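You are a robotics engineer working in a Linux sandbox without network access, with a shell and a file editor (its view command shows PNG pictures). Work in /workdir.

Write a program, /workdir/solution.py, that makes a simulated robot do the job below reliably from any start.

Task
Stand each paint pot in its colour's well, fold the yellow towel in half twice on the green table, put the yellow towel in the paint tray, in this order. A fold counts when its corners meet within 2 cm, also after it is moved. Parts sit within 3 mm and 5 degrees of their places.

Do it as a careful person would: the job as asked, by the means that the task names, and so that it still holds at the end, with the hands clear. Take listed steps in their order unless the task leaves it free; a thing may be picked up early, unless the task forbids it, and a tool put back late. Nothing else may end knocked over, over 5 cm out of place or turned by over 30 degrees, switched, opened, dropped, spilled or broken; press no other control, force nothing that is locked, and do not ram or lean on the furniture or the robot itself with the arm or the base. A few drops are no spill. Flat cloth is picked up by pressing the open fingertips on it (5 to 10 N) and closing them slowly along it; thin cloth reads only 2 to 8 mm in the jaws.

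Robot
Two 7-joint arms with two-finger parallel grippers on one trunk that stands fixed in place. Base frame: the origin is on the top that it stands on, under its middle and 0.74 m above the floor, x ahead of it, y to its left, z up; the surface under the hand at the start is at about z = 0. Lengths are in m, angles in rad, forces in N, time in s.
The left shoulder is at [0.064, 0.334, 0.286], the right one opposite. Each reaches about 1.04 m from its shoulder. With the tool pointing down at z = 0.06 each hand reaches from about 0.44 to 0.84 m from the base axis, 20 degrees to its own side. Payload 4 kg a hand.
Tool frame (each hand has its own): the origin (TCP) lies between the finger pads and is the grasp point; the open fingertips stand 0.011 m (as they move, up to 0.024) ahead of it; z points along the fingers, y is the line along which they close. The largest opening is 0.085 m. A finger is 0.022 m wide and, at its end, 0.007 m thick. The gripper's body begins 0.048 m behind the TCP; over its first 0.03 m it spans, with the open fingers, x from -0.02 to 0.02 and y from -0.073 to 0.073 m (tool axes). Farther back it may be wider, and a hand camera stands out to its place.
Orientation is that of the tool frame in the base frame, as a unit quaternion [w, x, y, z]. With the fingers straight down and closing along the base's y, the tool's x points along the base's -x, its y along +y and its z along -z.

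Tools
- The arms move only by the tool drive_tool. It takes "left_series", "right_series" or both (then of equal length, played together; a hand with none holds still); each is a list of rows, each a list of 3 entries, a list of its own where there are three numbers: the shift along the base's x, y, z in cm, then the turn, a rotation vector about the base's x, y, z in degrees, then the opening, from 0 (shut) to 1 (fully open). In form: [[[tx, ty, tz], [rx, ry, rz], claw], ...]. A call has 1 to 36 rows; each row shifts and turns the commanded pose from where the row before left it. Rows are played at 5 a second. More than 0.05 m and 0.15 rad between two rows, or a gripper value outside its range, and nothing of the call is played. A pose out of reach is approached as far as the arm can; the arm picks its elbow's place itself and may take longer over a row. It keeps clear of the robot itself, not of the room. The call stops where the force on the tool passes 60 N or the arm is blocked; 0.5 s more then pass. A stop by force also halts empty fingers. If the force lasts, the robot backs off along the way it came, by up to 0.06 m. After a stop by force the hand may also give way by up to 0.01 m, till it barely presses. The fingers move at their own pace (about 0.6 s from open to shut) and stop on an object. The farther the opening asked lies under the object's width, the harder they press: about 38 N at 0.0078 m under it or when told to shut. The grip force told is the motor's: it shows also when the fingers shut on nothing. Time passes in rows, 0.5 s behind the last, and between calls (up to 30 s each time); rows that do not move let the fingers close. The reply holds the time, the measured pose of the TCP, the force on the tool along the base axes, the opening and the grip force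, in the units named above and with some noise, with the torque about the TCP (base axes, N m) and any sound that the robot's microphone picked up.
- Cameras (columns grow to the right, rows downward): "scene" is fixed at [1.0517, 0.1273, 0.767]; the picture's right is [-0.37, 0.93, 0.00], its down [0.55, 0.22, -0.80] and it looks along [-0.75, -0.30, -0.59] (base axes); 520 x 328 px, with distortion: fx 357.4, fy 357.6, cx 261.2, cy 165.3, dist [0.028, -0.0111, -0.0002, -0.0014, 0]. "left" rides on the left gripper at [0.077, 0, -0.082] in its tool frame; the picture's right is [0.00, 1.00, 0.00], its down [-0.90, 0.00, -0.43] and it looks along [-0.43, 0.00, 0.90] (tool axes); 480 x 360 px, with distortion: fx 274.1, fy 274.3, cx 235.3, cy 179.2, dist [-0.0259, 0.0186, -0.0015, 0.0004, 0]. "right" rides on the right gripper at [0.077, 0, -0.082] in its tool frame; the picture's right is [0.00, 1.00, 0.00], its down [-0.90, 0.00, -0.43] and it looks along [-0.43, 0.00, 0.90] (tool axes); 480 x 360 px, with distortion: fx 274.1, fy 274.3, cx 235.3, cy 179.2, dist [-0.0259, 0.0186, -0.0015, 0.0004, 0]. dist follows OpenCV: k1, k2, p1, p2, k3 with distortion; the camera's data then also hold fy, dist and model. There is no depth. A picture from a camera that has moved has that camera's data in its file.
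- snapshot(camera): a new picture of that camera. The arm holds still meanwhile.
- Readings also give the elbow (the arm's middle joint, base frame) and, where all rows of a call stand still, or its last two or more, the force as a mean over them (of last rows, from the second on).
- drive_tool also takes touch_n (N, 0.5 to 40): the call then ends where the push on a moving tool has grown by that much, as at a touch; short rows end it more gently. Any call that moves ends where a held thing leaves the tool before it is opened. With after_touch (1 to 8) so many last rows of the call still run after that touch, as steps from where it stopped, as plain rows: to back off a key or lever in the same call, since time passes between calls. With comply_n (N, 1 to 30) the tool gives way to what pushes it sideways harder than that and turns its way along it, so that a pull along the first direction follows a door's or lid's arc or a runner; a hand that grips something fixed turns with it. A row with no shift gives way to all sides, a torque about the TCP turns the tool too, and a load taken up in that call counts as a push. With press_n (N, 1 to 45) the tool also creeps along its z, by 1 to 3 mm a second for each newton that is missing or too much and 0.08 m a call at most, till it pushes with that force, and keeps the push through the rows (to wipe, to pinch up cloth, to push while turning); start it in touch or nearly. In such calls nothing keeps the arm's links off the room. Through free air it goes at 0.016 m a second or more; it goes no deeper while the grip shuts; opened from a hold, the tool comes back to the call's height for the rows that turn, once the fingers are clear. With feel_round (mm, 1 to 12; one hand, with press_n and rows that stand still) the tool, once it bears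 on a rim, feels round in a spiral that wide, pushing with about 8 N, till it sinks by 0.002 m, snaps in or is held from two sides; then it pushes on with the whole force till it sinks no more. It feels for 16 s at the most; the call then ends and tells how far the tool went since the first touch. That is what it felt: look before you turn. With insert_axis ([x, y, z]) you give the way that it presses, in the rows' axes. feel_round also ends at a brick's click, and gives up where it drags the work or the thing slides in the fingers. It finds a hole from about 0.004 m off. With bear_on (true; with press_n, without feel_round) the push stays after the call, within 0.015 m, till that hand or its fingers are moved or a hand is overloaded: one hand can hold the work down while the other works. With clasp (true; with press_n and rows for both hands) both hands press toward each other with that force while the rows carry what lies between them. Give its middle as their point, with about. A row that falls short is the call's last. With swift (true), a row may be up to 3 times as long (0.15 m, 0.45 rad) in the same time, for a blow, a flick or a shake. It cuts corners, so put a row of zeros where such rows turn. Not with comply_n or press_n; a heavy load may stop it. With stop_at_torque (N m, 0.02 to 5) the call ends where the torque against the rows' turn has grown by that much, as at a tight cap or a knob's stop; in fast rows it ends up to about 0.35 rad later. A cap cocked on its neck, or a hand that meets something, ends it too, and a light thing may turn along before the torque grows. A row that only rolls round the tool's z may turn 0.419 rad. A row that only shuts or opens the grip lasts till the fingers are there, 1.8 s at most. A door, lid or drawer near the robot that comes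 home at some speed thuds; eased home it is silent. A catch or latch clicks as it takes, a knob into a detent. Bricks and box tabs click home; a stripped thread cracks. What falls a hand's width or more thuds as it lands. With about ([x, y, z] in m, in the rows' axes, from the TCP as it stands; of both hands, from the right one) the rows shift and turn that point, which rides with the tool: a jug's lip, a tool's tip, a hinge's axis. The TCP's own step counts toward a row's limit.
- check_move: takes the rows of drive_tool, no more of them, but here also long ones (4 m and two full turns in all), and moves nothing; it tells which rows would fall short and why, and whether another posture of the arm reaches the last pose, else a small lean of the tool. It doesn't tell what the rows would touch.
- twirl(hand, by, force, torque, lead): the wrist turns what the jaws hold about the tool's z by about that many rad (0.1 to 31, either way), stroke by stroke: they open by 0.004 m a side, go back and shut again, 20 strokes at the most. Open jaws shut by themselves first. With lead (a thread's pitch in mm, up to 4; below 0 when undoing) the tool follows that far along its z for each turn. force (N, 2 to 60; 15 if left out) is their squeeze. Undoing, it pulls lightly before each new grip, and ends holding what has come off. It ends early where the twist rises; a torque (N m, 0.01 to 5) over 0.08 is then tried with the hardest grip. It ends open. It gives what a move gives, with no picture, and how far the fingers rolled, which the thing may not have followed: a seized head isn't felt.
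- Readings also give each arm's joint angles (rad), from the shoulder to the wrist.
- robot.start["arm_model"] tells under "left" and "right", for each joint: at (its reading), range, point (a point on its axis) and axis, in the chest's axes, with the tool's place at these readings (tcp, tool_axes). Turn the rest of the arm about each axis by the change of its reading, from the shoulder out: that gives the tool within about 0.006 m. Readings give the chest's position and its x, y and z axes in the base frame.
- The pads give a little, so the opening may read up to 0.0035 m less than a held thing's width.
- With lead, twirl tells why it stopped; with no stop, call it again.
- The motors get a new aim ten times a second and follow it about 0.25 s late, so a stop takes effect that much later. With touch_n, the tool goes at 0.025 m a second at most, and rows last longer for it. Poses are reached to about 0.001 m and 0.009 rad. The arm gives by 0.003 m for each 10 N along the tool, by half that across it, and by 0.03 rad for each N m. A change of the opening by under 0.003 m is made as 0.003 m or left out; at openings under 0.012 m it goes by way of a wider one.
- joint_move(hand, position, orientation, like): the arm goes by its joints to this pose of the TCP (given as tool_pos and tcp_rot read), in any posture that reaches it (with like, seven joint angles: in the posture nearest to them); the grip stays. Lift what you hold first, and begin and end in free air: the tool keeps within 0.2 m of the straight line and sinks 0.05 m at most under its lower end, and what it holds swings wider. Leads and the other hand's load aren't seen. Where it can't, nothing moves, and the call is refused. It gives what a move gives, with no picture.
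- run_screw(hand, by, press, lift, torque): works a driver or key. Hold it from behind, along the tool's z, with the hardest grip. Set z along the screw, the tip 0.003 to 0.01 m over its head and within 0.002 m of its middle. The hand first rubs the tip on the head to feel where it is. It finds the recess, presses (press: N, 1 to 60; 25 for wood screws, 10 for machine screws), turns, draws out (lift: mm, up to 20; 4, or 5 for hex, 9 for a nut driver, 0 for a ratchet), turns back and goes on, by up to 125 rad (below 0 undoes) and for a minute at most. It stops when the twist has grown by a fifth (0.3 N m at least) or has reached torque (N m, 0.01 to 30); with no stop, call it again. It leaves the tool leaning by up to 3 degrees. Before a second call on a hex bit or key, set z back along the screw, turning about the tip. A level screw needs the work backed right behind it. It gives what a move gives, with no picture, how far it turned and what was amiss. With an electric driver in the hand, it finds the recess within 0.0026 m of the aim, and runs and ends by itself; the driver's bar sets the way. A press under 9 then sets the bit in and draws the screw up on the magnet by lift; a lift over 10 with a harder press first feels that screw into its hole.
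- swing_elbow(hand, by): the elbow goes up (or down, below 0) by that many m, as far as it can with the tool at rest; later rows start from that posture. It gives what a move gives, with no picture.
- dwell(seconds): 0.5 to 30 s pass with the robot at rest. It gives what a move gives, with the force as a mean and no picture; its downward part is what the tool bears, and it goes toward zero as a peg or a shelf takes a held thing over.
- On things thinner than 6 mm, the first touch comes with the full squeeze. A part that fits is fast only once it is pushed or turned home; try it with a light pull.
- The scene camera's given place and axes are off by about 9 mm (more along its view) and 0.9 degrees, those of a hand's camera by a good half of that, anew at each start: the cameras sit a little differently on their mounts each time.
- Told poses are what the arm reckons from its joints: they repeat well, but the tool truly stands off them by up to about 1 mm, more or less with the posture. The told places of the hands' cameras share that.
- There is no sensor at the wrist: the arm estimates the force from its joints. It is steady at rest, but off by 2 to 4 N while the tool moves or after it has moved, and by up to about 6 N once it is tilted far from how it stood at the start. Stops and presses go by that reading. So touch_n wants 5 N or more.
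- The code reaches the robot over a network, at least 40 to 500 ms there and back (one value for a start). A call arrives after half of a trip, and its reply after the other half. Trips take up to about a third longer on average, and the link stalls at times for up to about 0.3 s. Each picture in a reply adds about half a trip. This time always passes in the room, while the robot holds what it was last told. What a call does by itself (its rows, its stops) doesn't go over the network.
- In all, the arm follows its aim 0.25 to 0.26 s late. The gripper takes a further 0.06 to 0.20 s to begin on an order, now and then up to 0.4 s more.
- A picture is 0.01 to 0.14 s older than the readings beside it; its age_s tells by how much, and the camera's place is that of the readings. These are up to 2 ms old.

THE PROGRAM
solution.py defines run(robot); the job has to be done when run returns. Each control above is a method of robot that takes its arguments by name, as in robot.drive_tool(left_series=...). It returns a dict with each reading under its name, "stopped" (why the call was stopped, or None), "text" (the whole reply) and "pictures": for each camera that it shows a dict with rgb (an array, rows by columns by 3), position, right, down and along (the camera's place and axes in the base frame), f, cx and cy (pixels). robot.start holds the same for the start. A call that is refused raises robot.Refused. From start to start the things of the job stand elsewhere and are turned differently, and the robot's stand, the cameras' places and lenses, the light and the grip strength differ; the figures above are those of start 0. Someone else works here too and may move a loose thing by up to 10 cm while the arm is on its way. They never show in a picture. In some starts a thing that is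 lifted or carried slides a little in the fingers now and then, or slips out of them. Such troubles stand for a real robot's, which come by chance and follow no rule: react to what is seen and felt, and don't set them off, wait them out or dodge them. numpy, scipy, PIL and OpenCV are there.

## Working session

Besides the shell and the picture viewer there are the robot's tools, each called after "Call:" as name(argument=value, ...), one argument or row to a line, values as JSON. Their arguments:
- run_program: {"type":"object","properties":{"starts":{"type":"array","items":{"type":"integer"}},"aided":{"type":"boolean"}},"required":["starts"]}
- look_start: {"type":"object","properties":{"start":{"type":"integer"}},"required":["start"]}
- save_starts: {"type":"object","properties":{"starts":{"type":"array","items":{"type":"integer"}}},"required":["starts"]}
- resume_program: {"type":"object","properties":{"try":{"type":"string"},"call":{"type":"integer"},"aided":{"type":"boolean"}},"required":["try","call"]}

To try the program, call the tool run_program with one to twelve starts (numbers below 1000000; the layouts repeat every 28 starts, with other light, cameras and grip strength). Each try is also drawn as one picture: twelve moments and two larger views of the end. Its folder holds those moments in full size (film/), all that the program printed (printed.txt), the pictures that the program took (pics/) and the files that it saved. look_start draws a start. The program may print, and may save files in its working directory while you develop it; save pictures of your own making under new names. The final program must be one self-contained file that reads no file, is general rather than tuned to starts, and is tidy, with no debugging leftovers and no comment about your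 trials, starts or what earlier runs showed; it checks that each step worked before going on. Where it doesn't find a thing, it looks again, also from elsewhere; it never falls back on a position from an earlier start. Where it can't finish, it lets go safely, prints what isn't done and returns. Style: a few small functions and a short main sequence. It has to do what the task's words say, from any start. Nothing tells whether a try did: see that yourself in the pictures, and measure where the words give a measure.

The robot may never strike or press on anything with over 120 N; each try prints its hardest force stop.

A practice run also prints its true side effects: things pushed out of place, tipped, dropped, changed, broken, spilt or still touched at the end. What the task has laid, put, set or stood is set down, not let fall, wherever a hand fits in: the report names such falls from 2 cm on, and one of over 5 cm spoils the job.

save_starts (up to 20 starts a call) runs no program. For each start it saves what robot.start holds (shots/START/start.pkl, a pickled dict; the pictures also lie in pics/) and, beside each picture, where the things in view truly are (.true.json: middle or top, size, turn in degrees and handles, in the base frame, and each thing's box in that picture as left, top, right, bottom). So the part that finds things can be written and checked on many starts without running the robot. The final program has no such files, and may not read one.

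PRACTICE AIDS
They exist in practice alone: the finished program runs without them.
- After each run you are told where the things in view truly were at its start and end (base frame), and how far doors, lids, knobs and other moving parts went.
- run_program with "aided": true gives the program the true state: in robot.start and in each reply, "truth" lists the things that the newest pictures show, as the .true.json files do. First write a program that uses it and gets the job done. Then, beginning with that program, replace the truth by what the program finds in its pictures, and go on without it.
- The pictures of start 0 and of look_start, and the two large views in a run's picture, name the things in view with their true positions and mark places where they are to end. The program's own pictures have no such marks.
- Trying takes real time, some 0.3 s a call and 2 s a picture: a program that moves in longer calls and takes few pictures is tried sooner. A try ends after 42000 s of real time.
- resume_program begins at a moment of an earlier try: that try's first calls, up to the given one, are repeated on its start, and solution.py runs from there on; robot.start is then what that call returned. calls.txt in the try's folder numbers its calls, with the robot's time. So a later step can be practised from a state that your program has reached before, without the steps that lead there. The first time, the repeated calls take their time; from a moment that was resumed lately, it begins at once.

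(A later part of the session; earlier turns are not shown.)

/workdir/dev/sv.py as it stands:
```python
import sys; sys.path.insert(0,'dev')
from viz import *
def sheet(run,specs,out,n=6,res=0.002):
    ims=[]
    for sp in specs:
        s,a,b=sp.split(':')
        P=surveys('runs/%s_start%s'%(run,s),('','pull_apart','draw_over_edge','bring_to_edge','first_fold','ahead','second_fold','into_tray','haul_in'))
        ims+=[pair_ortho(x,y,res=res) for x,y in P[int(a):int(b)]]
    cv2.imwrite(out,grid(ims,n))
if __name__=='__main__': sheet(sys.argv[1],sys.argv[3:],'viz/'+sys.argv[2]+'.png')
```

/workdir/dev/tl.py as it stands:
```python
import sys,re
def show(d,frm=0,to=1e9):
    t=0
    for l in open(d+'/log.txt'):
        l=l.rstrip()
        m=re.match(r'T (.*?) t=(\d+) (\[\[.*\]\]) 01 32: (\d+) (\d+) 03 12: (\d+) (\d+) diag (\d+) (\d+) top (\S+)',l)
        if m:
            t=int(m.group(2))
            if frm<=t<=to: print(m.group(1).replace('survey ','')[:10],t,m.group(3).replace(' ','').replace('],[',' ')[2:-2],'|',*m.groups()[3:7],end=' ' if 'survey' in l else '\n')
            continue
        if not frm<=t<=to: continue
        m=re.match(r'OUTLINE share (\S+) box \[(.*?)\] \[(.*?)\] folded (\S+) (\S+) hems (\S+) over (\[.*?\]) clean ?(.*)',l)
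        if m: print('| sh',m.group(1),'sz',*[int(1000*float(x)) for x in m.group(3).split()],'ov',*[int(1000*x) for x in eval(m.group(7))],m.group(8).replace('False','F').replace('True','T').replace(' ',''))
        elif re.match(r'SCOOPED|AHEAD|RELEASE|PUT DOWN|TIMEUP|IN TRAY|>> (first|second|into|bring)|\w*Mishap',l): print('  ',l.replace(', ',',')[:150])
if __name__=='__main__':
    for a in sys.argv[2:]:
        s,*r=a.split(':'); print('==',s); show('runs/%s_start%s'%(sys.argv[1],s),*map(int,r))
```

```bash
cd /workdir; python3 dev/tl.py 018 32 35 45 50 | cut -c1-230
```

```text
== 32
 336 -339,-105,1 -246,-9,1 -277,146,1 -416,-27,1 | 134 221 110 158 | sh 0.24 sz 235 183 ov -245 -209 
   >> first_fold []
pull_apart 350 -54,-257,1 -170,-31,1 -283,133,1 -311,-164,1 | 254 298 274 199 | sh 0.44 sz 215 459 ov -235 -41 
draw_over_ 365 -30,-270,1 -136,-27,1 -295,99,1 -319,-226,1 | 265 326 293 203 | sh 0.62 sz 302 371 ov -17 -25 [(-92,T),(87,F),F]
pull_apart 379 -127,-216,1 10,-4,-45 -16,193,1 -223,61,1 | 257 245 293 204 | sh 0.54 sz 241 376 ov -11 -1 
draw_over_ 393 -296,-208,1 8,-187,-97 5,106,-76 -312,80,1 | 320 327 288 294 | sh 0.77 sz 317 299 ov 5 1 [(2,T),(-177,T),T]
   >> bring_to_edge [0,0]
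bring_to_e 403 -303,-198,1 15,-145,-1 10,151,-11 -372,81,1 | 323 388 287 296 | sh 0.86 sz 385 316 ov 11 15 [(-170,T),(9,F),F]
bring_to_e 414 -303,-198,1 -17,-154,2 12,139,-9 -372,81,1 | 290 388 287 295 | sh 0.84 sz 386 318 ov 13 -11 [(-170,T),(9,F),F]
bring_to_e 425 -303,-198,1 -34,-158,1 12,134,-6 -372,81,1 | 272 388 287 296 | sh 0.81 sz 386 319 ov 11 -27 [(-171,T),(8,F),F]
bring_to_e 436 -303,-198,1 -39,-159,2 11,133,-5 -372,81,1 | 267 387 287 296 | sh 0.81 sz 386 319 ov 11 -31 [(-171,T),(8,F),F]
bring_to_e 447 -303,-198,1 -47,-160,1 12,131,-5 -372,81,1 | 259 387 287 297 | sh 0.80 sz 385 318 ov 11 -39 [(-171,T),(8,F),F]
bring_to_e 457 -303,-198,1 -95,-154,3 8,124,-1 -372,81,1 | 213 383 287 296 | sh 0.74 sz 380 306 ov 7 -75 [(-166,T),(13,F),F]
bring_to_e 469 -313,-182,1 -166,-151,2 3,93,1 -377,101,1 | 150 380 290 298 | sh 0.68 sz 369 301 ov -3 -31 [(-167,T),(12,F),F]
   PUT DOWN bench,outline)
   RELEASE 0 [([-0.11,0.154,0.28],0.0851),([-0.11,-0.155,0.281],0.0847)]
release 469 -313,-182,1 -166,-151,2 3,93,1 -377,101,1 | 150 380 290 298
bring_to_e 475 -313,-182,1 -166,-151,2 3,93,1 -377,101,1 | 150 380 290 298 | sh 0.68 sz 370 300 ov -3 -41 [(-167,T),(12,F),F]
   >> first_fold []
pull_apart 487 -370,-134,1 -33,-262,3 14,18,-48 -309,141,1 | 361 350 281 288 | sh 0.87 sz 402 296 ov 13 -19 [(-20,F),(159,F),F]
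draw_over_ 503 -368,-197,1 21,-236,-8 6,57,-45 -342,90,1 | 392 352 288 296 | sh 0.92 sz 391 304 ov 7 19 [(174,T),(-5,F),T]
   >> bring_to_edge [0,0]
bring_to_e 513 -331,-190,1 25,-135,-18 7,158,-1 -366,90,1 | 361 378 282 294 | sh 0.88 sz 389 304 ov 11 15 [(8,F),(-171,F),T]
bring_to_e 523 -331,-190,1 -3,-149,3 10,148,-4 -366,90,1 | 331 380 282 297 | sh 0.86 sz 384 308 ov 11 1 [(7,F),(-172,F),T]
bring_to_e 533 -331,-190,1 -23,-151,3 9,145,-1 -366,90,1 | 311 378 282 298 | sh 0.83 sz 386 306 ov 9 -19 [(8,F),(-171,F),F]
bring_to_e 544 -331,-190,1 -36,-152,2 8,141,-1 -366,90,1 | 298 377 282 296 | sh 0.81 sz 383 307 ov 7 -31 [(-171,T),(8,F),F]
bring_to_e 554 -331,-190,1 -73,-152,1 4,135,0 -366,90,1 | 261 373 282 297 | sh 0.77 sz 386 302 ov 3 -63 [(9,F),(-170,F),F]
bring_to_e 564 -331,-190,1 -87,-153,4 6,127,0 -366,90,1 | 247 374 282 295 | sh 0.75 sz 389 296 ov 3 -75 [(9,T),(-170,F),F]
bring_to_e 574 -331,-190,1 -90,-153,5 8,125,-1 -366,90,1 | 244 376 282 295 | sh 0.75 sz 391 294 ov 7 -79 [(9,T),(-170,F),F]
   PUT DOWN bench,outline)
   RELEASE 0 [([-0.109,0.156,0.278],0.0851),([-0.11,-0.155,0.28],0.0851)]
release 574 -331,-190,1 -90,-153,5 8,125,-1 -366,90,1 | 244 376 282 295
bring_to_e 581 -331,-190,1 -90,-153,5 8,125,-1 -366,90,1 | 244 376 282 295 | sh 0.75 sz 391 294 ov 5 -77 [(10,T),(-169,F),F]
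   >> first_fold []
pull_apart 594 -360,-138,1 -40,-244,3 10,35,-57 -311,141,1 | 338 344 283 290 | sh 0.84 sz 385 302 ov 9 -23 [(-16,F),(163,F),F]
draw_over_ 609 -349,-206,1 22,-223,-40 6,71,-47 -338,83,1 | 374 348 289 295 | sh 0.88 sz 359 308 ov 7 5 [(-1,T),(178,T),T]
   >> bring_to_edge [0,0]
bring_to_e 619 -314,-191,1 24,-136,-15 10,159,-9 -366,91,1 | 343 381 287 295 | sh 0.87 sz 379 309 ov 11 15 [(-170,T),(9,F),T]
bring_to_e 630 -315,-192,1 -25,-152,4 10,144,-3 -366,91,1 | 293 379 288 298 | sh 0.82 sz 378 312 ov 9 -19 [(-171,T),(8,F),F]
bring_to_e 642 -316,-192,1 -48,-154,2 6,139,0 -366,91,1 | 271 374 287 298 | sh 0.78 sz 375 306 ov 5 -41 [(-170,T),(9,F),F]
bring_to_e 654 -316,-192,1 -97,-149,6 -4,132,1 -366,91,1 | 223 364 287 296 | sh 0.71 sz 376 296 ov -7 -85 [(-167,T),(12,F),F]
bring_to_e 666 -244,-200,1 11,-70,-123 8,204,-20 -339,76,1 | 312 370 292 293 | sh 0.79 sz 373 303 ov 9 3 [(-160,T),(19,F),T]
bring_to_e 676 -328,-176,1 18,-151,0 10,145,-14 -374,111,1 | 347 385 291 296 | sh 0.91 sz 384 309 ov 11 17 [(-175,T),(4,F),T]
bring_to_e 687 -330,-175,1 -5,-151,3 11,147,-6 -374,112,1 | 326 386 290 299 | sh 0.88 sz 386 309 ov 13 -1 [(-175,T),(4,F),F]
   PUT DOWN bench,outline)
   RELEASE 0 [([-0.11,0.155,0.28],0.0851),([-0.11,-0.155,0.281],0.0847)]
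release 687 -330,-175,1 -5,-151,3 11,147,-6 -374,112,1 | 326 386 290 299
bring_to_e 693 -330,-175,1 -5,-151,3 11,147,-6 -374,112,1 | 326 386 290 299 | sh 0.88 sz 386 310 ov 13 -1 [(-175,T),(4,F),F]
   >> first_fold []
pull_apart 704 -396,-134,1 -28,-266,3 11,14,-53 -307,136,1 | 392 345 284 288 | sh 0.93 sz 397 299 ov 9 -19 [(160,T),(-19,F),F]
draw_over_ 720 -389,-202,1 -2,-242,3 13,52,-15 -364,83,1 | 390 379 286 295 | sh 0.97 sz 395 300 ov 11 1 [(175,T),(-4,F),T]
   >> bring_to_edge [0,0]
bring_to_e 730 -332,-181,1 22,-153,-11 12,143,-20 -362,101,1 | 355 376 284 296 | sh 0.87 sz 373 305 ov 11 15 [(4,F),(-175,F),T]
bring_to_e 741 -329,-180,1 10,-133,3 3,164,0 -363,104,1 | 342 370 286 297 | sh 0.86 sz 381 306 ov 7 11 [(-171,T),(8,F),T]
bring_to_e 751 -332,-181,1 -26,-150,3 6,146,0 -363,104,1 | 308 371 287 298 | sh 0.81 sz 374 308 ov 7 -23 [(-173,T),(6,F),F]
bring_to_e 760 -332,-181,1 -52,-152,2 0,140,1 -363,104,1 | 282 364 287 296 | sh 0.77 sz 369 309 ov -1 -47 [(-173,T),(6,F),F]
bring_to_e 771 -308,-172,1 13,-118,-56 9,173,-26 -346,115,1 | 331 360 290 293 | sh 0.82 sz 369 297 ov 7 3 [(-170,T),(9,F),T]
bring_to_e 781 -332,-173,1 -3,-152,3 11,145,-13 -347,115,1 | 330 359 288 298 | sh 0.85 sz 367 307 ov 11 1 [(-175,T),(4,F),T]
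bring_to_e 792 -334,-173,1 -45,-151,3 -4,145,1 -347,115,1 | 290 343 288 299 | sh 0.78 sz 345 319 ov -5 -39 [(-177,T),(2,F),F]
   PUT DOWN bench,outline)
   RELEASE 0 [([-0.109,0.155,0.28],0.0851),([-0.11,-0.155,0.28],0.0847)]
release 792 -334,-173,1 -45,-151,3 -4,145,1 -347,115,1 | 290 343 288 299
bring_to_e 798 -334,-173,1 -45,-151,3 -4,145,1 -347,115,1 | 290 343 288 299 | sh 0.78 sz 345 320 ov -5 -39 [(-177,T),(2,F),F]
   >> first_fold []
pull_apart 810 -397,-132,1 -30,-267,3 12,13,-55 -304,140,1 | 392 346 287 289 | sh 0.93 sz 398 300 ov 11 -21 [(160,T),(-19,F),F]
draw_over_ 825 -394,-199,1 -5,-241,3 12,53,-13 -364,87,1 | 392 378 288 295 | sh 0.97 sz 396 300 ov 11 -1 [(-5,T),(174,T),F]
   >> bring_to_edge [-5.440330505371094,0,0.07]
bring_to_e 839 -355,-151,1 18,-160,-1 7,136,-30 -359,138,1 | 373 367 289 298 | sh 0.92 sz 378 306 ov 5 17 [(-180,T),(0,F),T]
bring_to_e 850 -360,-151,1 17,-138,1 11,158,-7 -360,138,1 | 377 372 289 296 | sh 0.92 sz 383 302 ov 11 17 [(-177,T),(2,F),T]
bring_to_e 863 -363,-151,1 -3,-150,3 10,148,-3 -360,139,1 | 360 370 290 298 | sh 0.91 sz 380 302 ov 11 1 [(-179,T),(0,F),T]
bring_to_e 874 -364,-151,1 -16,-150,3 3,148,1 -360,139,1 | 348 363 290 299 | sh 0.89 sz 372 306 ov 5 -13 [(-180,T),(0,F),F]
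bring_to_e 884 -365,-151,1 -26,-149,3 -5,149,1 -359,139,1 | 339 354 290 299 | sh 0.86 sz 362 306 ov -5 -23 [(-180,T),(0,F),F]
bring_to_e 894 -359,-149,1 16,-136,0 10,161,-11 -360,139,1 | 375 371 288 297 | sh 0.92 sz 383 303 ov 11 15 [(-177,T),(2,F),T]
bring_to_e 904 -363,-150,1 -4,-149,3 11,148,-4 -360,139,1 | 359 371 289 297 | sh 0.92 sz 380 302 ov 11 -1 [(-179,T),(0,F),F]
   PUT DOWN last):
   RELEASE 0 [([-0.11,0.156,0.279],0.0851),([-0.11,-0.155,0.28],0.0851)]
release 904 -363,-150,1 -4,-149,3 11,148,-4 -360,139,1 | 359 371 289 297
bring_to_e 910 -363,-150,1 -4,-149,3 11,148,-4 -360,139,1 | 359 371 289 297 | sh 0.91 sz 380 303 ov 11 -1 [(-179,T),(0,F),F]
   >> first_fold []
pull_apart 922 -397,-133,1 -30,-266,3 11,12,-55 -307,139,1 | 391 348 286 287 | sh 0.94 sz 398 301 ov 11 -21 [(160,T),(-19,F),F]
draw_over_ 937 -358,-203,1 23,-195,-25 9,98,-15 -368,88,1 | 382 377 291 294 | sh 0.94 sz 383 302 ov 11 9 [(-179,T),(0,F),T]
   >> bring_to_edge [0,0]
bring_to_e 948 -333,-194,1 22,-144,-2 6,152,-1 -377,88,1 | 359 387 285 296 | sh 0.91 sz 392 305 ov 9 19 [(8,T),(-171,T),T]
bring_to_e 958 -330,-192,1 -7,-150,3 9,147,-2 -378,89,1 | 326 390 285 297 | sh 0.88 sz 392 307 ov 9 -5 [(7,T),(-172,T),F]
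bring_to_e 969 -329,-192,1 -20,-150,3 9,146,-2 -378,89,1 | 312 390 285 297 | sh 0.86 sz 392 307 ov 9 -17 [(8,T),(-171,T),F]
bring_to_e 980 -329,-192,1 -30,-151,3 10,143,-2 -378,90,1 | 302 391 286 297 | sh 0.85 sz 391 305 ov 9 -25 [(8,T),(-171,T),F]
bring_to_e 990 -329,-192,1 -33,-151,3 10,142,-2 -377,90,1 | 299 390 286 296 | sh 0.85 sz 391 305 ov 9 -29 [(8,T),(-171,T),F]
bring_to_e 1002 -329,-192,1 -38,-152,3 10,141,-2 -377,90,1 | 294 389 286 297 | sh 0.84 sz 390 306 ov 9 -33 [(8,T),(-171,T),F]
bring_to_e 1013 -329,-191,1 -40,-153,2 10,140,-2 -377,91,1 | 292 389 286 297 | sh 0.84 sz 390 306 ov 9 -33 [(8,T),(-171,T),F]
   PUT DOWN bench,outline)
   RELEASE 0 [([-0.109,0.155,0.278],0.0851),([-0.11,-0.155,0.28],0.0851)]
release 1013 -329,-191,1 -40,-153,2 10,140,-2 -377,91,1 | 292 389 286 297
bring_to_e 1020 -329,-191,1 -40,-153,2 10,140,-2 -377,91,1 | 292 389 286 297 | sh 0.84 sz 390 305 ov 9 -33 [(8,T),(-171,T),F]
   >> first_fold []
pull_apart 1031 -397,-132,1 -30,-266,3 12,15,-53 -309,136,1 | 391 348 282 289 | sh 0.93 sz 398 299 ov 9 -19 [(160,T),(-19,F),F]
draw_over_ 1047 -398,-197,1 -16,-240,3 11,55,-7 -372,93,1 | 385 385 291 296 | sh 0.97 sz 395 301 ov 11 -13 [(-6,T),(173,T),F]
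   >> bring_to_edge [-6.009010314941406,0,0.07]
bring_to_e 1060 -347,-161,1 20,-150,-3 12,146,-17 -369,130,1 | 367 381 292 296 | sh 0.93 sz 380 304 ov 13 17 [(-178,T),(1,F),T]
   >> bring_to_edge [0,0,0.14]
bring_to_e 1074 -320,-167,1 20,-147,-10 7,149,-28 -363,122,1 | 341 371 292 297 | sh 0.86 sz 368 309 ov 5 15 [(-176,T),(3,F),T]
bring_to_e 1083 -327,-167,1 -8,-151,3 11,144,-12 -363,123,1 | 319 374 292 296 | sh 0.87 sz 374 306 ov 11 -3 [(-176,T),(3,F),F]
bring_to_e 1093 -327,-167,1 -37,-153,3 2,142,1 -363,123,1 | 290 365 292 297 | sh 0.82 sz 367 309 ov 3 -31 [(-176,T),(3,F),F]
   TIMEUP
== 35
 339 -275,-162,1 -187,-53,1 -221,77,1 -334,-53,1 | 140 172 124 135 | sh 0.23 sz 224 197 ov -197 -179 
   >> first_fold []
pull_apart 353 -76,-232,1 -167,-37,1 -248,166,1 -280,-117,3 | 215 285 235 219 | sh 0.44 sz 205 434 ov -221 -63 
draw_over_ 369 -21,-248,2 -50,128,1 -315,116,1 -277,-182,1 | 377 301 264 265 | sh 0.85 sz 307 383 ov -45 -19 [(-86,F),(93,F),F]
pull_apart 380 -44,-266,2 -26,125,1 -315,131,1 -302,-220,2 | 391 351 262 289 | sh 0.97 sz 298 406 ov -23 -43 [(87,T),(-92,F),F]
draw_over_ 397 -28,-280,1 -14,108,1 -309,127,1 -289,-233,1 | 388 361 265 296 | sh 1.00 sz 304 404 ov -11 -27 [(88,T),(-91,F),F]
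   >> bring_to_edge [88.01366424560547,0,0.07]
bring_to_e 418 -355,-160,1 17,-137,-26 11,157,-10 -295,100,1 | 374 312 268 295 | sh 0.86 sz 387 306 ov 13 7 [(3,F),(-176,F),T]
bring_to_e 429 -356,-160,1 20,-130,-22 8,163,-2 -295,100,1 | 378 310 268 294 | sh 0.87 sz 394 304 ov 13 9 [(4,F),(-175,F),T]
bring_to_e 442 -356,-160,1 10,-146,1 12,151,-8 -295,100,1 | 366 312 268 297 | sh 0.86 sz 383 305 ov 13 11 [(2,F),(-177,F),T]
bring_to_e 454 -357,-160,1 -8,-144,1 6,153,0 -295,100,1 | 349 306 268 297 | sh 0.84 sz 383 307 ov 9 -3 [(3,F),(-176,F),F]
bring_to_e 466 -357,-160,1 -23,-145,1 3,151,1 -296,100,1 | 334 303 268 297 | sh 0.82 sz 382 306 ov 5 -17 [(3,F),(-176,F),F]
bring_to_e 477 -358,-160,1 -42,-148,1 4,146,1 -296,100,1 | 316 304 268 297 | sh 0.79 sz 383 305 ov 5 -35 [(3,F),(-176,F),F]
bring_to_e 489 -358,-160,1 -61,-150,1 3,141,1 -296,100,1 | 297 302 268 298 | sh 0.77 sz 380 305 ov 3 -53 [(3,F),(-176,F),F]
   PUT DOWN last):
   RELEASE 0 [([-0.11,0.155,0.279],0.0853),([-0.109,-0.155,0.28],0.0853)]
release 489 -358,-160,1 -61,-150,1 3,141,1 -296,100,1 | 297 302 268 298
bring_to_e 496 -358,-160,1 -61,-150,1 3,141,1 -296,100,1 | 297 302 268 298 | sh 0.77 sz 380 305 ov 5 -51 [(3,F),(-176,F),F]
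   >> first_fold []
pull_apart 510 -402,-144,1 -35,-254,1 21,29,-39 -300,103,1 | 384 333 268 291 | sh 0.95 sz 398 307 ov 11 -25 [(-16,F),(163,F),F]
draw_over_ 526 -401,-177,1 -17,-242,1 20,50,-25 -322,79,1 | 389 344 268 295 | sh 0.99 sz 398 307 ov 13 -11 [(-9,F),(170,F),F]
pull_apart 540 -326,-264,1 19,-157,-41 -18,126,1 -344,2,1 | 363 348 267 289 | sh 0.93 sz 408 304 ov -11 5 [(15,F),(-164,F),F]
draw_over_ 558 -339,-219,1 17,-148,-44 1,142,1 -346,50,1 | 365 359 269 294 | sh 0.97 sz 403 307 ov 7 3 [(9,F),(-170,F),T]
   >> bring_to_edge [0,0]
bring_to_e 570 -329,-199,1 18,-137,-36 11,156,-9 -332,66,1 | 354 355 265 294 | sh 0.92 sz 399 304 ov 13 3 [(10,F),(-169,F),T]
bring_to_e 584 -355,-162,1 2,-152,1 19,146,-13 -332,103,1 | 357 354 267 299 | sh 0.95 sz 390 312 ov 15 7 [(1,T),(-178,F),T]
bring_to_e 596 -356,-162,1 -8,-148,1 16,149,-10 -332,103,1 | 348 351 267 298 | sh 0.94 sz 389 309 ov 15 -3 [(2,T),(-177,F),F]
bring_to_e 608 -357,-162,1 -25,-150,1 16,146,-7 -332,103,1 | 332 351 267 299 | sh 0.92 sz 390 310 ov 15 -17 [(2,F),(-177,F),F]
bring_to_e 619 -358,-162,1 -41,-150,1 15,143,-5 -332,103,1 | 317 349 267 298 | sh 0.90 sz 391 309 ov 15 -33 [(2,T),(-177,F),F]
bring_to_e 631 -358,-162,1 -58,-151,1 15,139,-3 -332,103,1 | 300 349 267 299 | sh 0.88 sz 390 308 ov 15 -47 [(2,T),(-177,F),F]
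bring_to_e 643 -358,-162,1 -71,-150,1 12,137,-1 -332,103,1 | 287 346 267 298 | sh 0.85 sz 389 309 ov 11 -59 [(2,T),(-177,F),F]
   PUT DOWN bench,outline)
   RELEASE 0 [([-0.11,0.156,0.279],0.0848),([-0.11,-0.156,0.28],0.0848)]
release 643 -358,-162,1 -71,-150,1 12,137,-1 -332,103,1 | 287 346 267 298
bring_to_e 651 -358,-162,1 -71,-150,1 12,137,-1 -332,103,1 | 287 346 267 298 | sh 0.85 sz 387 310 ov 11 -57 [(2,T),(-177,F),F]
   >> first_fold []
pull_apart 664 -402,-142,1 -33,-256,1 21,27,-39 -298,103,1 | 387 331 267 291 | sh 0.95 sz 401 307 ov 13 -23 [(-16,F),(163,F),F]
draw_over_ 680 -372,-191,1 17,-198,-3 17,98,-13 -332,73,1 | 389 350 268 296 | sh 0.99 sz 397 306 ov 13 17 [(-1,T),(178,F),T]
   >> bring_to_edge [0,0]
bring_to_e 692 -346,-176,1 17,-148,-28 17,148,-16 -326,89,1 | 364 349 266 296 | sh 0.91 sz 387 304 ov 13 1 [(4,F),(-175,F),T]
bring_to_e 703 -346,-176,1 6,-149,1 14,150,-10 -326,89,1 | 352 346 266 299 | sh 0.92 sz 385 309 ov 11 9 [(4,F),(-175,F),T]
bring_to_e 715 -346,-176,1 -22,-149,1 11,148,-1 -326,89,1 | 324 342 266 299 | sh 0.88 sz 388 309 ov 13 -17 [(5,F),(-174,F),F]
bring_to_e 727 -346,-176,1 -51,-150,1 8,142,1 -326,90,1 | 295 338 267 298 | sh 0.84 sz 387 307 ov 9 -41 [(5,T),(-174,F),F]
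bring_to_e 738 -346,-176,1 -77,-151,1 8,135,1 -326,90,1 | 269 337 267 298 | sh 0.80 sz 389 304 ov 7 -65 [(5,T),(-174,F),F]
bring_to_e 750 -346,-176,1 -86,-150,1 7,134,1 -326,90,1 | 260 336 267 299 | sh 0.79 sz 389 304 ov 7 -73 [(6,F),(-173,F),F]
bring_to_e 762 -346,-176,1 -86,-149,1 8,134,1 -326,90,1 | 261 337 267 298 | sh 0.79 sz 389 303 ov 7 -73 [(6,T),(-173,F),F]
   PUT DOWN bench,outline)
   RELEASE 0 [([-0.11,0.155,0.279],0.0853),([-0.11,-0.155,0.278],0.0853)]
release 762 -346,-176,1 -86,-149,1 8,134,1 -326,90,1 | 261 337 267 298
bring_to_e 770 -346,-176,1 -86,-149,1 8,134,1 -326,90,1 | 261 337 267 298 | sh 0.79 sz 389 303 ov 7 -71 [(6,T),(-173,F),F]
< truncated lines 156-222 >
...2,F),(-177,F),F]
bring_to_e 642 -350,-156,1 -43,-144,1 1,148,1 -305,119,1 | 307 307 279 296 | sh 0.77 sz 329 344 ov 3 -35 [(-5,F),(174,F),F]
bring_to_e 652 -350,-158,1 -13,-103,1 -60,190,1 -305,118,1 | 342 255 280 296 | sh 0.75 sz 364 308 ov -49 -15 [(12,F),(-167,F),F]
bring_to_e 663 -350,-157,1 15,-130,-3 9,161,-4 -306,118,1 | 366 318 279 291 | sh 0.84 sz 394 299 ov 11 15 [(5,T),(-174,F),T]
bring_to_e 675 -350,-157,1 -12,-147,1 11,147,-11 -306,118,1 | 338 319 279 295 | sh 0.82 sz 379 303 ov 11 -7 [(2,F),(-177,F),F]
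   PUT DOWN bench,outline)
   RELEASE 0 [([-0.11,0.155,0.28],0.0852),([-0.109,-0.155,0.28],0.0852)]
release 675 -350,-157,1 -12,-147,1 11,147,-11 -306,118,1 | 338 319 279 295
bring_to_e 681 -350,-157,1 -12,-147,1 11,147,-11 -306,118,1 | 338 319 279 295 | sh 0.82 sz 380 301 ov 11 -5 [(3,F),(-176,F),F]
   >> first_fold []
pull_apart 692 -398,-135,1 -29,-263,1 16,16,-49 -301,125,1 | 390 339 278 287 | sh 0.94 sz 403 300 ov 13 -19 [(-18,F),(161,F),F]
draw_over_ 707 -350,-197,1 19,-187,-33 12,106,-18 -346,82,1 | 371 359 279 293 | sh 0.92 sz 377 300 ov 11 7 [(1,F),(-178,F),T]
   >> bring_to_edge [0,0]
bring_to_e 716 -331,-188,1 14,-131,-45 7,158,-2 -358,87,1 | 353 372 276 292 | sh 0.92 sz 395 298 ov 11 3 [(8,F),(-171,F),T]
bring_to_e 726 -331,-188,1 11,-145,0 9,151,-4 -358,87,1 | 345 373 276 296 | sh 0.91 sz 395 303 ov 11 13 [(7,T),(-172,F),T]
bring_to_e 735 -329,-187,1 -17,-147,1 11,148,-4 -358,90,1 | 315 374 278 296 | sh 0.89 sz 394 302 ov 13 -11 [(8,F),(-171,F),F]
bring_to_e 745 -329,-187,1 -42,-148,1 11,141,-3 -358,90,1 | 290 373 278 295 | sh 0.85 sz 394 300 ov 11 -33 [(8,F),(-171,F),F]
bring_to_e 755 -328,-185,1 -63,-149,1 12,136,-3 -357,92,1 | 267 372 278 295 | sh 0.83 sz 391 298 ov 11 -51 [(8,F),(-171,F),F]
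bring_to_e 765 -328,-185,1 -84,-149,1 12,129,-3 -356,93,1 | 247 370 279 295 | sh 0.81 sz 391 297 ov 11 -71 [(9,F),(-170,F),F]
bring_to_e 775 -328,-185,1 -85,-150,1 12,127,-3 -356,93,1 | 246 370 279 294 | sh 0.81 sz 390 297 ov 11 -71 [(9,F),(-170,F),F]
   PUT DOWN bench,outline)
   RELEASE 0 [([-0.11,0.155,0.279],0.0852),([-0.111,-0.155,0.279],0.0852)]
release 775 -328,-185,1 -85,-150,1 12,127,-3 -356,93,1 | 246 370 279 294
bring_to_e 780 -328,-185,1 -85,-150,1 12,127,-3 -356,93,1 | 246 370 279 294 | sh 0.81 sz 389 297 ov 11 -71 [(8,F),(-171,F),F]
   >> first_fold []
pull_apart 792 -398,-130,1 -31,-261,1 14,18,-46 -303,126,1 | 389 338 274 286 | sh 0.94 sz 404 298 ov 13 -19 [(-19,F),(160,F),F]
draw_over_ 807 -353,-202,1 19,-187,-32 11,104,-15 -351,78,1 | 374 363 280 292 | sh 0.93 sz 383 299 ov 11 5 [(2,F),(-177,F),T]
   >> bring_to_edge [0,0]
bring_to_e 818 -330,-188,1 14,-131,-46 8,158,-4 -357,88,1 | 352 372 276 292 | sh 0.91 sz 393 298 ov 11 3 [(8,F),(-171,F),T]
bring_to_e 828 -330,-188,1 9,-147,1 10,149,-5 -357,88,1 | 342 372 276 296 | sh 0.91 sz 392 304 ov 11 11 [(7,T),(-172,F),T]
bring_to_e 839 -328,-187,1 -25,-149,1 11,145,-4 -357,89,1 | 305 373 277 296 | sh 0.88 sz 394 303 ov 13 -17 [(7,F),(-172,F),F]
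bring_to_e 849 -327,-186,1 -53,-150,1 12,138,-4 -356,91,1 | 276 371 278 296 | sh 0.84 sz 392 301 ov 11 -43 [(9,F),(-170,F),F]
bring_to_e 860 -327,-186,1 -82,-150,1 11,130,-2 -356,92,1 | 248 369 279 296 | sh 0.81 sz 390 297 ov 11 -69 [(9,F),(-170,F),F]
bring_to_e 870 -327,-186,1 -83,-150,1 12,128,-3 -355,93,1 | 247 369 280 294 | sh 0.81 sz 390 297 ov 11 -69 [(9,F),(-170,F),F]
bring_to_e 881 -327,-186,1 -83,-151,1 12,127,-3 -355,93,1 | 246 369 280 294 | sh 0.81 sz 390 297 ov 11 -69 [(9,F),(-170,F),F]
   PUT DOWN bench,outline)
   RELEASE 0 [([-0.11,0.156,0.28],0.0852),([-0.11,-0.155,0.28],0.0852)]
release 881 -327,-186,1 -83,-151,1 12,127,-3 -355,93,1 | 246 369 280 294
bring_to_e 885 -327,-186,1 -83,-151,1 12,127,-3 -355,93,1 | 246 369 280 294 | sh 0.81 sz 389 298 ov 11 -69 [(8,F),(-171,F),F]
   >> first_fold []
pull_apart 896 -398,-129,1 -30,-261,1 15,20,-47 -302,126,1 | 390 337 273 288 | sh 0.94 sz 402 298 ov 13 -19 [(-19,F),(160,F),F]
draw_over_ 912 -379,-190,1 15,-218,-2 14,77,-19 -344,86,1 | 395 359 278 295 | sh 0.97 sz 398 301 ov 11 15 [(-3,F),(176,F),T]
   >> bring_to_edge [0,0]
bring_to_e 922 -344,-180,1 19,-142,-31 9,151,-5 -357,95,1 | 367 371 275 294 | sh 0.93 sz 392 300 ov 11 5 [(6,F),(-173,F),T]
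bring_to_e 931 -342,-180,1 9,-146,1 9,151,-4 -357,95,1 | 353 371 275 297 | sh 0.92 sz 393 304 ov 11 11 [(5,T),(-174,F),T]
bring_to_e 941 -342,-180,1 -18,-148,1 9,148,-2 -358,95,1 | 326 371 276 297 | sh 0.89 sz 393 302 ov 11 -13 [(6,F),(-173,F),F]
bring_to_e 951 -340,-179,1 -39,-148,1 8,144,-1 -358,95,1 | 303 370 275 297 | sh 0.86 sz 391 303 ov 9 -33 [(6,F),(-173,F),F]
bring_to_e 960 -340,-179,1 -53,-148,1 7,141,0 -358,96,1 | 289 368 276 296 | sh 0.84 sz 390 301 ov 7 -45 [(7,T),(-172,F),F]
bring_to_e 970 -340,-179,1 -71,-150,1 6,135,0 -359,96,1 | 271 367 276 296 | sh 0.82 sz 389 300 ov 5 -61 [(7,T),(-172,F),F]
bring_to_e 980 -340,-179,1 -89,-150,1 8,129,0 -359,96,1 | 253 369 276 296 | sh 0.81 sz 391 296 ov 7 -75 [(7,T),(-172,F),F]
   PUT DOWN bench,outline)
   RELEASE 0 [([-0.11,0.156,0.28],0.0849),([-0.11,-0.156,0.28],0.0852)]
release 980 -340,-179,1 -89,-150,1 8,129,0 -359,96,1 | 253 369 276 296
bring_to_e 986 -340,-179,1 -89,-150,1 8,129,0 -359,96,1 | 253 369 276 296 | sh 0.80 sz 391 296 ov 7 -75 [(7,F),(-172,F),F]
   >> first_fold []
pull_apart 998 -398,-128,1 -32,-261,1 14,19,-43 -304,128,1 | 389 339 273 287 | sh 0.93 sz 405 295 ov 13 -21 [(-19,F),(160,F),F]
draw_over_ 1013 -396,-191,1 -10,-247,1 17,44,-17 -343,79,1 | 390 362 275 293 | sh 0.97 sz 396 300 ov 13 -7 [(-6,F),(173,F),F]
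pull_apart 1026 -321,-265,1 18,-149,-45 -26,131,1 -365,11,1 | 362 360 279 287 | sh 0.91 sz 407 298 ov -15 5 [(17,F),(-162,F),F]
draw_over_ 1042 -364,-210,1 23,-202,-14 12,92,-13 -356,70,1 | 387 369 280 294 | sh 0.97 sz 391 299 ov 13 15 [(1,F),(-178,F),T]
   >> bring_to_edge [0,0]
bring_to_e 1051 -329,-185,1 12,-136,-51 13,157,-12 -348,91,1 | 349 368 276 296 | sh 0.90 sz 389 299 ov 13 3 [(8,F),(-171,F),T]
bring_to_e 1060 -329,-185,1 13,-146,0 11,150,-12 -348,91,1 | 344 364 276 296 | sh 0.90 sz 382 305 ov 11 13 [(7,F),(-172,F),T]
bring_to_e 1070 -329,-185,1 -31,-150,1 12,143,-5 -348,91,1 | 300 364 276 296 | sh 0.86 sz 387 303 ov 13 -25 [(7,F),(-172,F),F]
bring_to_e 1081 -329,-185,1 -67,-150,1 11,135,-2 -348,91,1 | 264 362 276 296 | sh 0.82 sz 391 298 ov 11 -55 [(8,T),(-171,F),F]
bring_to_e 1091 -329,-185,1 -83,-150,1 12,128,-2 -348,91,1 | 248 362 276 294 | sh 0.80 sz 391 297 ov 9 -71 [(9,T),(-170,F),F]
bring_to_e 1103 -329,-185,1 -84,-151,1 14,126,-5 -348,91,1 | 247 364 276 294 | sh 0.80 sz 390 297 ov 13 -73 [(8,T),(-171,F),F]
   TIMEUP
== 50
 372 -250,-155,1 -297,-7,1 -338,102,1 -397,-25,1 | 156 140 196 116 | sh 0.23 sz 232 184 ov -209 -217 
   >> first_fold []
pull_apart 386 -37,-273,1 -233,-38,1 -307,129,1 -306,-180,1 | 306 309 285 184 | sh 0.49 sz 225 481 ov -245 -21 
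draw_over_ 403 -27,-275,1 -180,-44,1 -306,102,1 -319,-229,1 | 277 331 296 194 | sh 0.67 sz 335 338 ov -7 -21 [(-98,T),(81,F),F]
pull_apart 417 -109,-197,1 -77,77,1 -163,191,3 -170,34,6 | 276 157 239 142 | sh 0.45 sz 202 384 ov -37 19 
draw_over_ 420 -109,-197,1 -77,77,1 -163,191,3 -170,34,6 | 276 157 239 142 | sh 0.45 sz 202 382 ov -35 21 
pull_apart 433 -47,-250,2 -169,31,1 -296,165,1 -227,-88,5 | 307 263 243 185 | sh 0.51 sz 186 484 ov -185 -35 
draw_over_ 449 -191,-321,6 -25,37,2 -302,141,1 -340,-141,1 | 395 285 234 297 | sh 0.83 sz 305 397 ov -31 -171 [(67,T),(-112,F),F]
pull_apart 461 -196,-305,3 -30,31,2 -300,144,1 -349,-141,1 | 374 290 225 293 | sh 0.79 sz 294 388 ov -39 -179 [(65,T),(-114,F),F]
draw_over_ 478 -198,-319,3 -29,38,2 -304,151,1 -358,-150,1 | 395 306 233 297 | sh 0.87 sz 301 398 ov -37 -181 [(67,T),(-112,F),F]
   >> bring_to_edge [67.21759796142578,0,0.07]
bring_to_e 498 -330,-169,1 28,-128,-20 21,150,-14 -262,68,1 | 361 296 246 278 | sh 0.74 sz 380 295 ov 19 19 [(5,F),(-174,F),T]
   >> bring_to_edge [0,0,0.14]
bring_to_e 511 -299,-183,1 12,-143,-47 10,151,-46 -260,65,1 | 317 288 250 294 | sh 0.71 sz 342 304 ov 5 7 [(6,F),(-173,F),T]
bring_to_e 523 -312,-190,1 -24,-149,2 7,147,1 -274,57,1 | 291 296 249 298 | sh 0.72 sz 363 316 ov 9 -19 [(7,F),(-172,F),F]
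bring_to_e 534 -312,-193,1 -69,-154,2 -14,139,1 -282,53,1 | 246 281 248 297 | sh 0.66 sz 296 368 ov -17 -61 [(-7,F),(172,F),F]
bring_to_e 547 -296,-179,1 3,-110,2 12,187,0 -281,61,1 | 306 319 241 297 | sh 0.76 sz 387 313 ov 15 7 [(12,T),(-167,F),T]
bring_to_e 559 -297,-181,1 4,-110,2 5,188,1 -281,60,1 | 309 313 242 298 | sh 0.76 sz 385 310 ov 9 7 [(12,F),(-167,F),T]
bring_to_e 570 -297,-182,1 5,-108,2 1,189,1 -283,60,1 | 310 312 242 297 | sh 0.76 sz 384 309 ov 5 7 [(13,F),(-166,F),T]
bring_to_e 582 -297,-183,1 6,-108,2 -1,190,1 -286,58,1 | 312 314 241 298 | sh 0.77 sz 384 310 ov 3 7 [(13,F),(-166,F),T]
   PUT DOWN last):
   RELEASE 0 [([-0.11,0.155,0.28],0.0852),([-0.109,-0.155,0.28],0.0852)]
release 582 -297,-183,1 6,-108,2 -1,190,1 -286,58,1 | 312 314 241 298
bring_to_e 590 -297,-183,1 6,-108,2 -1,190,1 -286,58,1 | 312 314 241 298 | sh 0.77 sz 384 310 ov 3 9 [(13,F),(-166,F),T]
   >> first_fold []
   >> bring_to_edge [0,0]
bring_to_e 601 -297,-183,1 6,-108,2 -2,190,1 -287,58,1 | 312 314 241 298 | sh 0.77 sz 382 310 ov 3 7 [(13,F),(-166,F),T]
bring_to_e 612 -297,-183,1 6,-107,2 -3,190,1 -288,58,1 | 312 314 241 297 | sh 0.77 sz 382 310 ov 3 7 [(13,F),(-166,F),T]
bring_to_e 622 -297,-183,1 6,-107,2 -3,190,1 -288,58,1 | 312 314 241 297 | sh 0.77 sz 382 310 ov 3 7 [(13,F),(-166,F),T]
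bring_to_e 633 -297,-183,2 6,-107,2 -3,190,1 -288,58,1 | 312 314 241 297 | sh 0.77 sz 382 311 ov 1 7 [(13,F),(-166,F),T]
bring_to_e 644 -297,-183,2 6,-107,2 -4,191,1 -289,58,1 | 312 315 241 298 | sh 0.77 sz 381 310 ov 1 7 [(13,F),(-166,F),T]
bring_to_e 657 -297,-183,2 6,-107,2 -4,190,1 -289,58,1 | 312 314 241 297 | sh 0.77 sz 381 309 ov 1 9 [(13,F),(-166,F),T]
bring_to_e 668 -297,-183,2 6,-107,2 -4,191,1 -289,57,1 | 312 315 240 298 | sh 0.78 sz 380 311 ov 1 7 [(13,F),(-166,F),T]
   PUT DOWN bench,outline)
   RELEASE 0 [([-0.109,0.155,0.279],0.0847),([-0.11,-0.155,0.28],0.0852)]
release 668 -297,-183,2 6,-107,2 -4,191,1 -289,57,1 | 312 315 240 298
bring_to_e 676 -297,-183,2 6,-107,2 -4,191,1 -289,57,1 | 312 315 240 298 | sh 0.77 sz 381 309 ov 1 7 [(13,F),(-166,F),T]
   >> first_fold []
   >> bring_to_edge [0,0]
bring_to_e 687 -297,-183,2 6,-107,2 -5,191,1 -289,57,1 | 312 314 240 298 | sh 0.78 sz 380 310 ov 1 7 [(13,F),(-166,F),T]
bring_to_e 698 -298,-183,2 6,-107,2 -4,191,1 -289,57,1 | 313 315 240 298 | sh 0.78 sz 380 311 ov 1 7 [(13,F),(-166,F),T]
bring_to_e 710 -298,-183,2 6,-107,2 -6,191,1 -289,57,1 | 313 313 240 298 | sh 0.77 sz 379 308 ov -1 9 [(13,F),(-166,F),F]
bring_to_e 722 -298,-183,2 6,-107,2 -6,191,1 -290,57,1 | 313 314 240 298 | sh 0.77 sz 379 308 ov 1 9 [(13,F),(-166,F),T]
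bring_to_e 736 -297,-183,2 6,-106,2 -8,191,1 -292,57,1 | 312 314 240 297 | sh 0.78 sz 378 307 ov -1 7 [(13,F),(-166,F),F]
bring_to_e 746 -297,-184,2 7,-105,2 -11,192,1 -293,57,1 | 314 313 241 297 | sh 0.78 sz 377 308 ov -5 9 [(14,F),(-165,F),F]
bring_to_e 758 -297,-184,2 7,-104,2 -12,193,1 -293,57,1 | 314 312 241 297 | sh 0.78 sz 376 309 ov -5 9 [(14,F),(-165,F),F]
   PUT DOWN bench,outline)
   RELEASE 0 [([-0.109,0.155,0.28],0.0847),([-0.11,-0.156,0.28],0.0847)]
release 758 -297,-184,2 7,-104,2 -12,193,1 -293,57,1 | 314 312 241 297
bring_to_e 765 -297,-184,2 7,-104,2 -12,193,1 -293,57,1 | 314 312 241 297 | sh 0.78 sz 371 313 ov -5 9 [(12,F),(-167,F),F]
   >> first_fold []
pull_apart 777 -368,-167,1 -88,-132,2 -66,155,1 -343,66,1 | 282 292 234 288 | sh 0.69 sz 326 350 ov -67 -87 [(-4,F),(175,F),F]
draw_over_ 796 -312,-230,1 28,-72,-31 -73,189,1 -341,11,1 | 376 322 243 282 | sh 0.88 sz 391 303 ov -57 17 [(22,F),(-157,F),F]
pull_apart 808 -306,-261,4 25,-111,-44 -28,140,1 -336,-14,1 | 366 343 249 260 | sh 0.85 sz 403 298 ov -19 11 [(20,F),(-159,F),F]
draw_over_ 824 -308,-227,1 32,-66,-25 -69,192,1 -369,21,1 | 377 346 255 279 | sh 0.90 sz 392 307 ov -53 23 [(23,F),(-156,F),F]
pull_apart 837 -377,-175,2 -47,-111,2 -73,178,1 -369,79,1 | 336 313 254 291 | sh 0.75 sz 371 308 ov -71 -49 [(10,F),(-169,F),F]
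draw_over_ 855 -322,-203,1 20,-120,-49 -2,165,1 -337,56,1 | 355 353 259 290 | sh 0.89 sz 398 299 ov 5 11 [(12,F),(-167,F),T]
   >> bring_to_edge [0,0]
bring_to_e 867 -347,-170,1 14,-148,2 14,148,-2 -328,83,1 | 362 349 254 296 | sh 0.89 sz 388 308 ov 15 15 [(2,T),(-177,F),T]
   >> bring_to_edge [2.862410545349121,0,0.07]
bring_to_e 880 -352,-147,1 21,-140,-3 16,157,-9 -302,104,1 | 373 323 256 297 | sh 0.86 sz 374 305 ov 15 19 [(0,F),(-179,F),T]
   >> bring_to_edge [0,0,0.14]
bring_to_e 895 -348,-150,1 20,-150,-6 15,146,-28 -291,100,1 | 368 311 257 297 | sh 0.82 sz 370 303 ov 7 19 [(0,F),(179,F),T]
bring_to_e 906 -358,-150,1 -3,-147,2 5,151,1 -295,98,1 | 355 305 256 298 | sh 0.82 sz 368 304 ov 9 1 [(0,F),(-180,F),T]
bring_to_e 918 -358,-150,1 -22,-148,2 -16,150,1 -295,98,1 | 336 284 256 298 | sh 0.76 sz 351 301 ov -13 -19 [(0,F),(-179,F),F]
bring_to_e 929 -358,-150,1 15,-144,1 14,153,-4 -295,98,1 | 373 315 256 297 | sh 0.84 sz 378 302 ov 15 17 [(0,F),(-179,F),T]
   >> bring_to_edge [180,0,0.07]
bring_to_e 952 30,-237,-12 -16,136,2 -312,98,1 -232,-200,1 | 376 309 265 298 | sh 0.86 sz 305 391 ov -13 27 [(98,T),(-81,F),F]
bring_to_e 970 27,121,-20 -360,153,2 -374,-144,1 -65,-123,1 | 388 310 261 297 | sh 0.88 sz 389 301 ov 19 -51 [(176,T),(-3,F),F]
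bring_to_e 980 19,142,-2 -360,153,2 -374,-144,1 -49,-115,1 | 378 326 266 297 | sh 0.89 sz 390 302 ov 17 -43 [(178,T),(-1,F),F]
bring_to_e 990 12,148,2 -360,153,2 -374,-144,1 -46,-111,1 | 372 329 266 297 | sh 0.89 sz 389 302 ov 13 -41 [(179,T),(0,F),F]
bring_to_e 1002 17,186,-6 -364,151,2 -344,-144,1 -4,-78,1 | 383 347 265 296 | sh 0.92 sz 396 301 ov 17 -3 [(-173,T),(6,F),F]
bring_to_e 1014 23,145,-9 -362,152,2 -366,-145,1 -30,-115,1 | 385 337 266 297 | sh 0.92 sz 387 298 ov 19 -27 [(179,T),(0,F),F]
bring_to_e 1026 17,150,-4 -362,152,2 -367,-145,1 -33,-110,1 | 379 336 265 297 | sh 0.91 sz 388 302 ov 17 -29 [(179,T),(0,F),F]
   PUT DOWN last):
   RELEASE 0 [([-0.11,0.155,0.279],0.0852),([-0.109,-0.156,0.28],0.0852)]
release 1026 17,150,-4 -362,152,2 -367,-145,1 -33,-110,1 | 379 336 265 297
bring_to_e 1034 17,150,-4 -362,152,2 -367,-145,1 -33,-110,1 | 379 336 265 297 | sh 0.91 sz 388 302 ov 17 -29 [(-180,T),(0,F),F]
   >> first_fold []
pull_apart 1046 24,8,-48 -299,141,2 -378,-137,1 -76,-219,1 | 354 313 252 289 | sh 0.83 sz 382 293 ov 13 -57 [(-18,F),(161,F),F]
draw_over_ 1063 21,87,-27 -353,85,2 -350,-210,1 22,-202,-34 | 375 374 289 295 | sh 0.92 sz 371 304 ov 9 17 [(0,F),(-179,F),T]
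   >> bring_to_edge [0,0]
bring_to_e 1074 11,155,1 -371,90,2 -324,-196,1 23,-141,-9 | 388 351 296 290 | sh 0.91 sz 391 305 ov 15 21 [(8,T),(-171,T),T]
   >> bring_to_edge [8.806792259216309,0,0.07]
bring_to_e 1086 18,176,-24 -343,114,2 -296,-177,1 17,-115,-47 | 368 322 292 295 | sh 0.82 sz 367 301 ov 9 7 [(10,T),(-169,F),T]
bring_to_e 1097 8,148,1 -378,106,2 -309,-182,1 -14,-148,1 | 389 297 297 296 | sh 0.87 sz 392 315 ov 9 -9 [(6,T),(-173,T),F]
   TIMEUP
```

```bash
cd /workdir; for r in 017 018; do for d in runs/${r}_start*; do s=${d##*start}; python3 dev/tl.py $r $s | grep -E "^(pull_apart|draw_over_)" | head -4 | awk -v s=$s '{k=index($0,"|"); n=split($0,a,"|"); printf "%s%s|%s", (NR==1? s" ":""), a[2], ""; if(NR%2==0) printf "%s ||", substr(a[3],1,9)} END{print ""}'; done; done
```

```text
31  266 325 223 197 | 274 337 280 201 | sh 0.67  || 342 365 275 238 | 391 376 279 294 | sh 0.99  ||
39  176 141 289 174 | 310 351 291 294 | sh 0.74  || 325 370 287 293 | 312 361 294 294 | sh 0.78  ||
52  247 309 187 230 | 390 316 197 292 | sh 0.90  || 376 340 188 281 | 391 347 203 294 | sh 0.97  ||
56  234 302 232 239 | 254 312 295 235 | sh 0.65  || 344 381 286 230 | 384 393 293 294 | sh 0.99  ||

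65  284 281 288 189 | 254 318 258 189 | sh 0.57  || 216 303 164 175 | 290 213 197 214 | sh 0.40  ||
75  251 308 289 212 | 386 309 295 287 | sh 0.85  || 394 388 292 289 | 387 389 293 296 | sh 0.99  ||
90  175 314 220 280 | 357 323 279 295 | sh 0.91  || 356 336 277 295 | 354 345 280 298 | sh 0.95  ||
92  268 343 189 214 | 235 346 292 278 | sh 0.69  || 304 383 291 247 | 389 390 294 294 | sh 1.00  ||
98  191 339 222 282 | 350 348 287 293 | sh 0.91  || 358 352 292 295 | 353 357 292 296 | sh 0.96  ||
99  290 309 287 201 | 358 323 293 295 | sh 0.88  || 358 352 288 295 | 354 360 293 297 | sh 0.95  ||
30  258 292 245 251 | 323 303 294 296 | sh 0.85  || 317 306 290 290 | 322 327 290 297 | sh 0.91  ||
32  254 298 274 199 | 265 326 293 203 | sh 0.62  || 257 245 293 204 | 320 327 288 294 | sh 0.77  ||
35  215 285 235 219 | 377 301 264 265 | sh 0.85  || 391 351 262 289 | 388 361 265 296 | sh 1.00  ||
38  273 316 240 200 | 360 327 282 295 | sh 0.92  || 343 340 276 295 | 355 353 294 296 | sh 0.95  ||

41  260 321 285 192 | 359 337 267 254 | sh 0.79  || 389 384 295 288 | 383 395 275 291 | sh 0.95  ||
44  229 201 264 129 | 248 221 295 290 | sh 0.65  || 321 323 290 290 | 328 328 293 295 | sh 0.93  ||
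45  212 285 209 213 | 223 311 280 260 | sh 0.63  || 371 225 277 221 | 371 225 277 221 | sh 0.53  ||
46  283 308 239 216 | 357 324 292 295 | sh 0.90  || 356 351 287 294 | 352 361 292 297 | sh 0.96  ||
48  224 255 219 192 | 326 264 280 291 | sh 0.81  || 300 306 273 288 | 325 313 281 294 | sh 0.91  ||
49  265 297 202 231 | 391 318 251 293 | sh 0.94  ||
50  306 309 285 184 | 277 331 296 194 | sh 0.67  || 276 157 239 142 | 276 157 239 142 | sh 0.45  ||
```

```bash
cd /workdir; cat dev/viz.py | sed -n 1,200p | grep -n "def " ; python3 dev/sv.py 018 a 30:2:3 32:2:3 35:2:3 38:2:3 41:2:3 44:2:3 45:2:3 46:2:3 48:2:3 49:2:3 50:2:3; python3 dev/sv.py 017 b 31:2:3 39:2:3 52:2:3 56:2:3 65:2:3 75:2:3 90:2:3 92:2:3 98:2:3 99:2:3; python3 -c "
import cv2,numpy as np
a=cv2.imread('viz/a.png');b=cv2.imread('viz/b.png');print(a.shape,b.shape);cv2.imwrite('viz/a.png',np.vstack([a,b]))"
```

```text
2:def load(path):
5:def proj(p,X):
10:def ray(p,uv):
14:def tri(obs):
19:def grid(ims,n):
25:def snaps(d):
30:def towel(s):
33:def marked(s,zoom=None,size=(384,288),mark=True):
46:def ortho(pic,c,half=0.25,res=0.001,z=0.0):
52:def omark(s,half=0.25,res=0.0013,c=None):
58:def pair_ortho(a,b,c=None,half=0.27,res=0.0017):
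69:def surveys(d,tags):
(540, 1620, 3) (540, 1620, 3)
```

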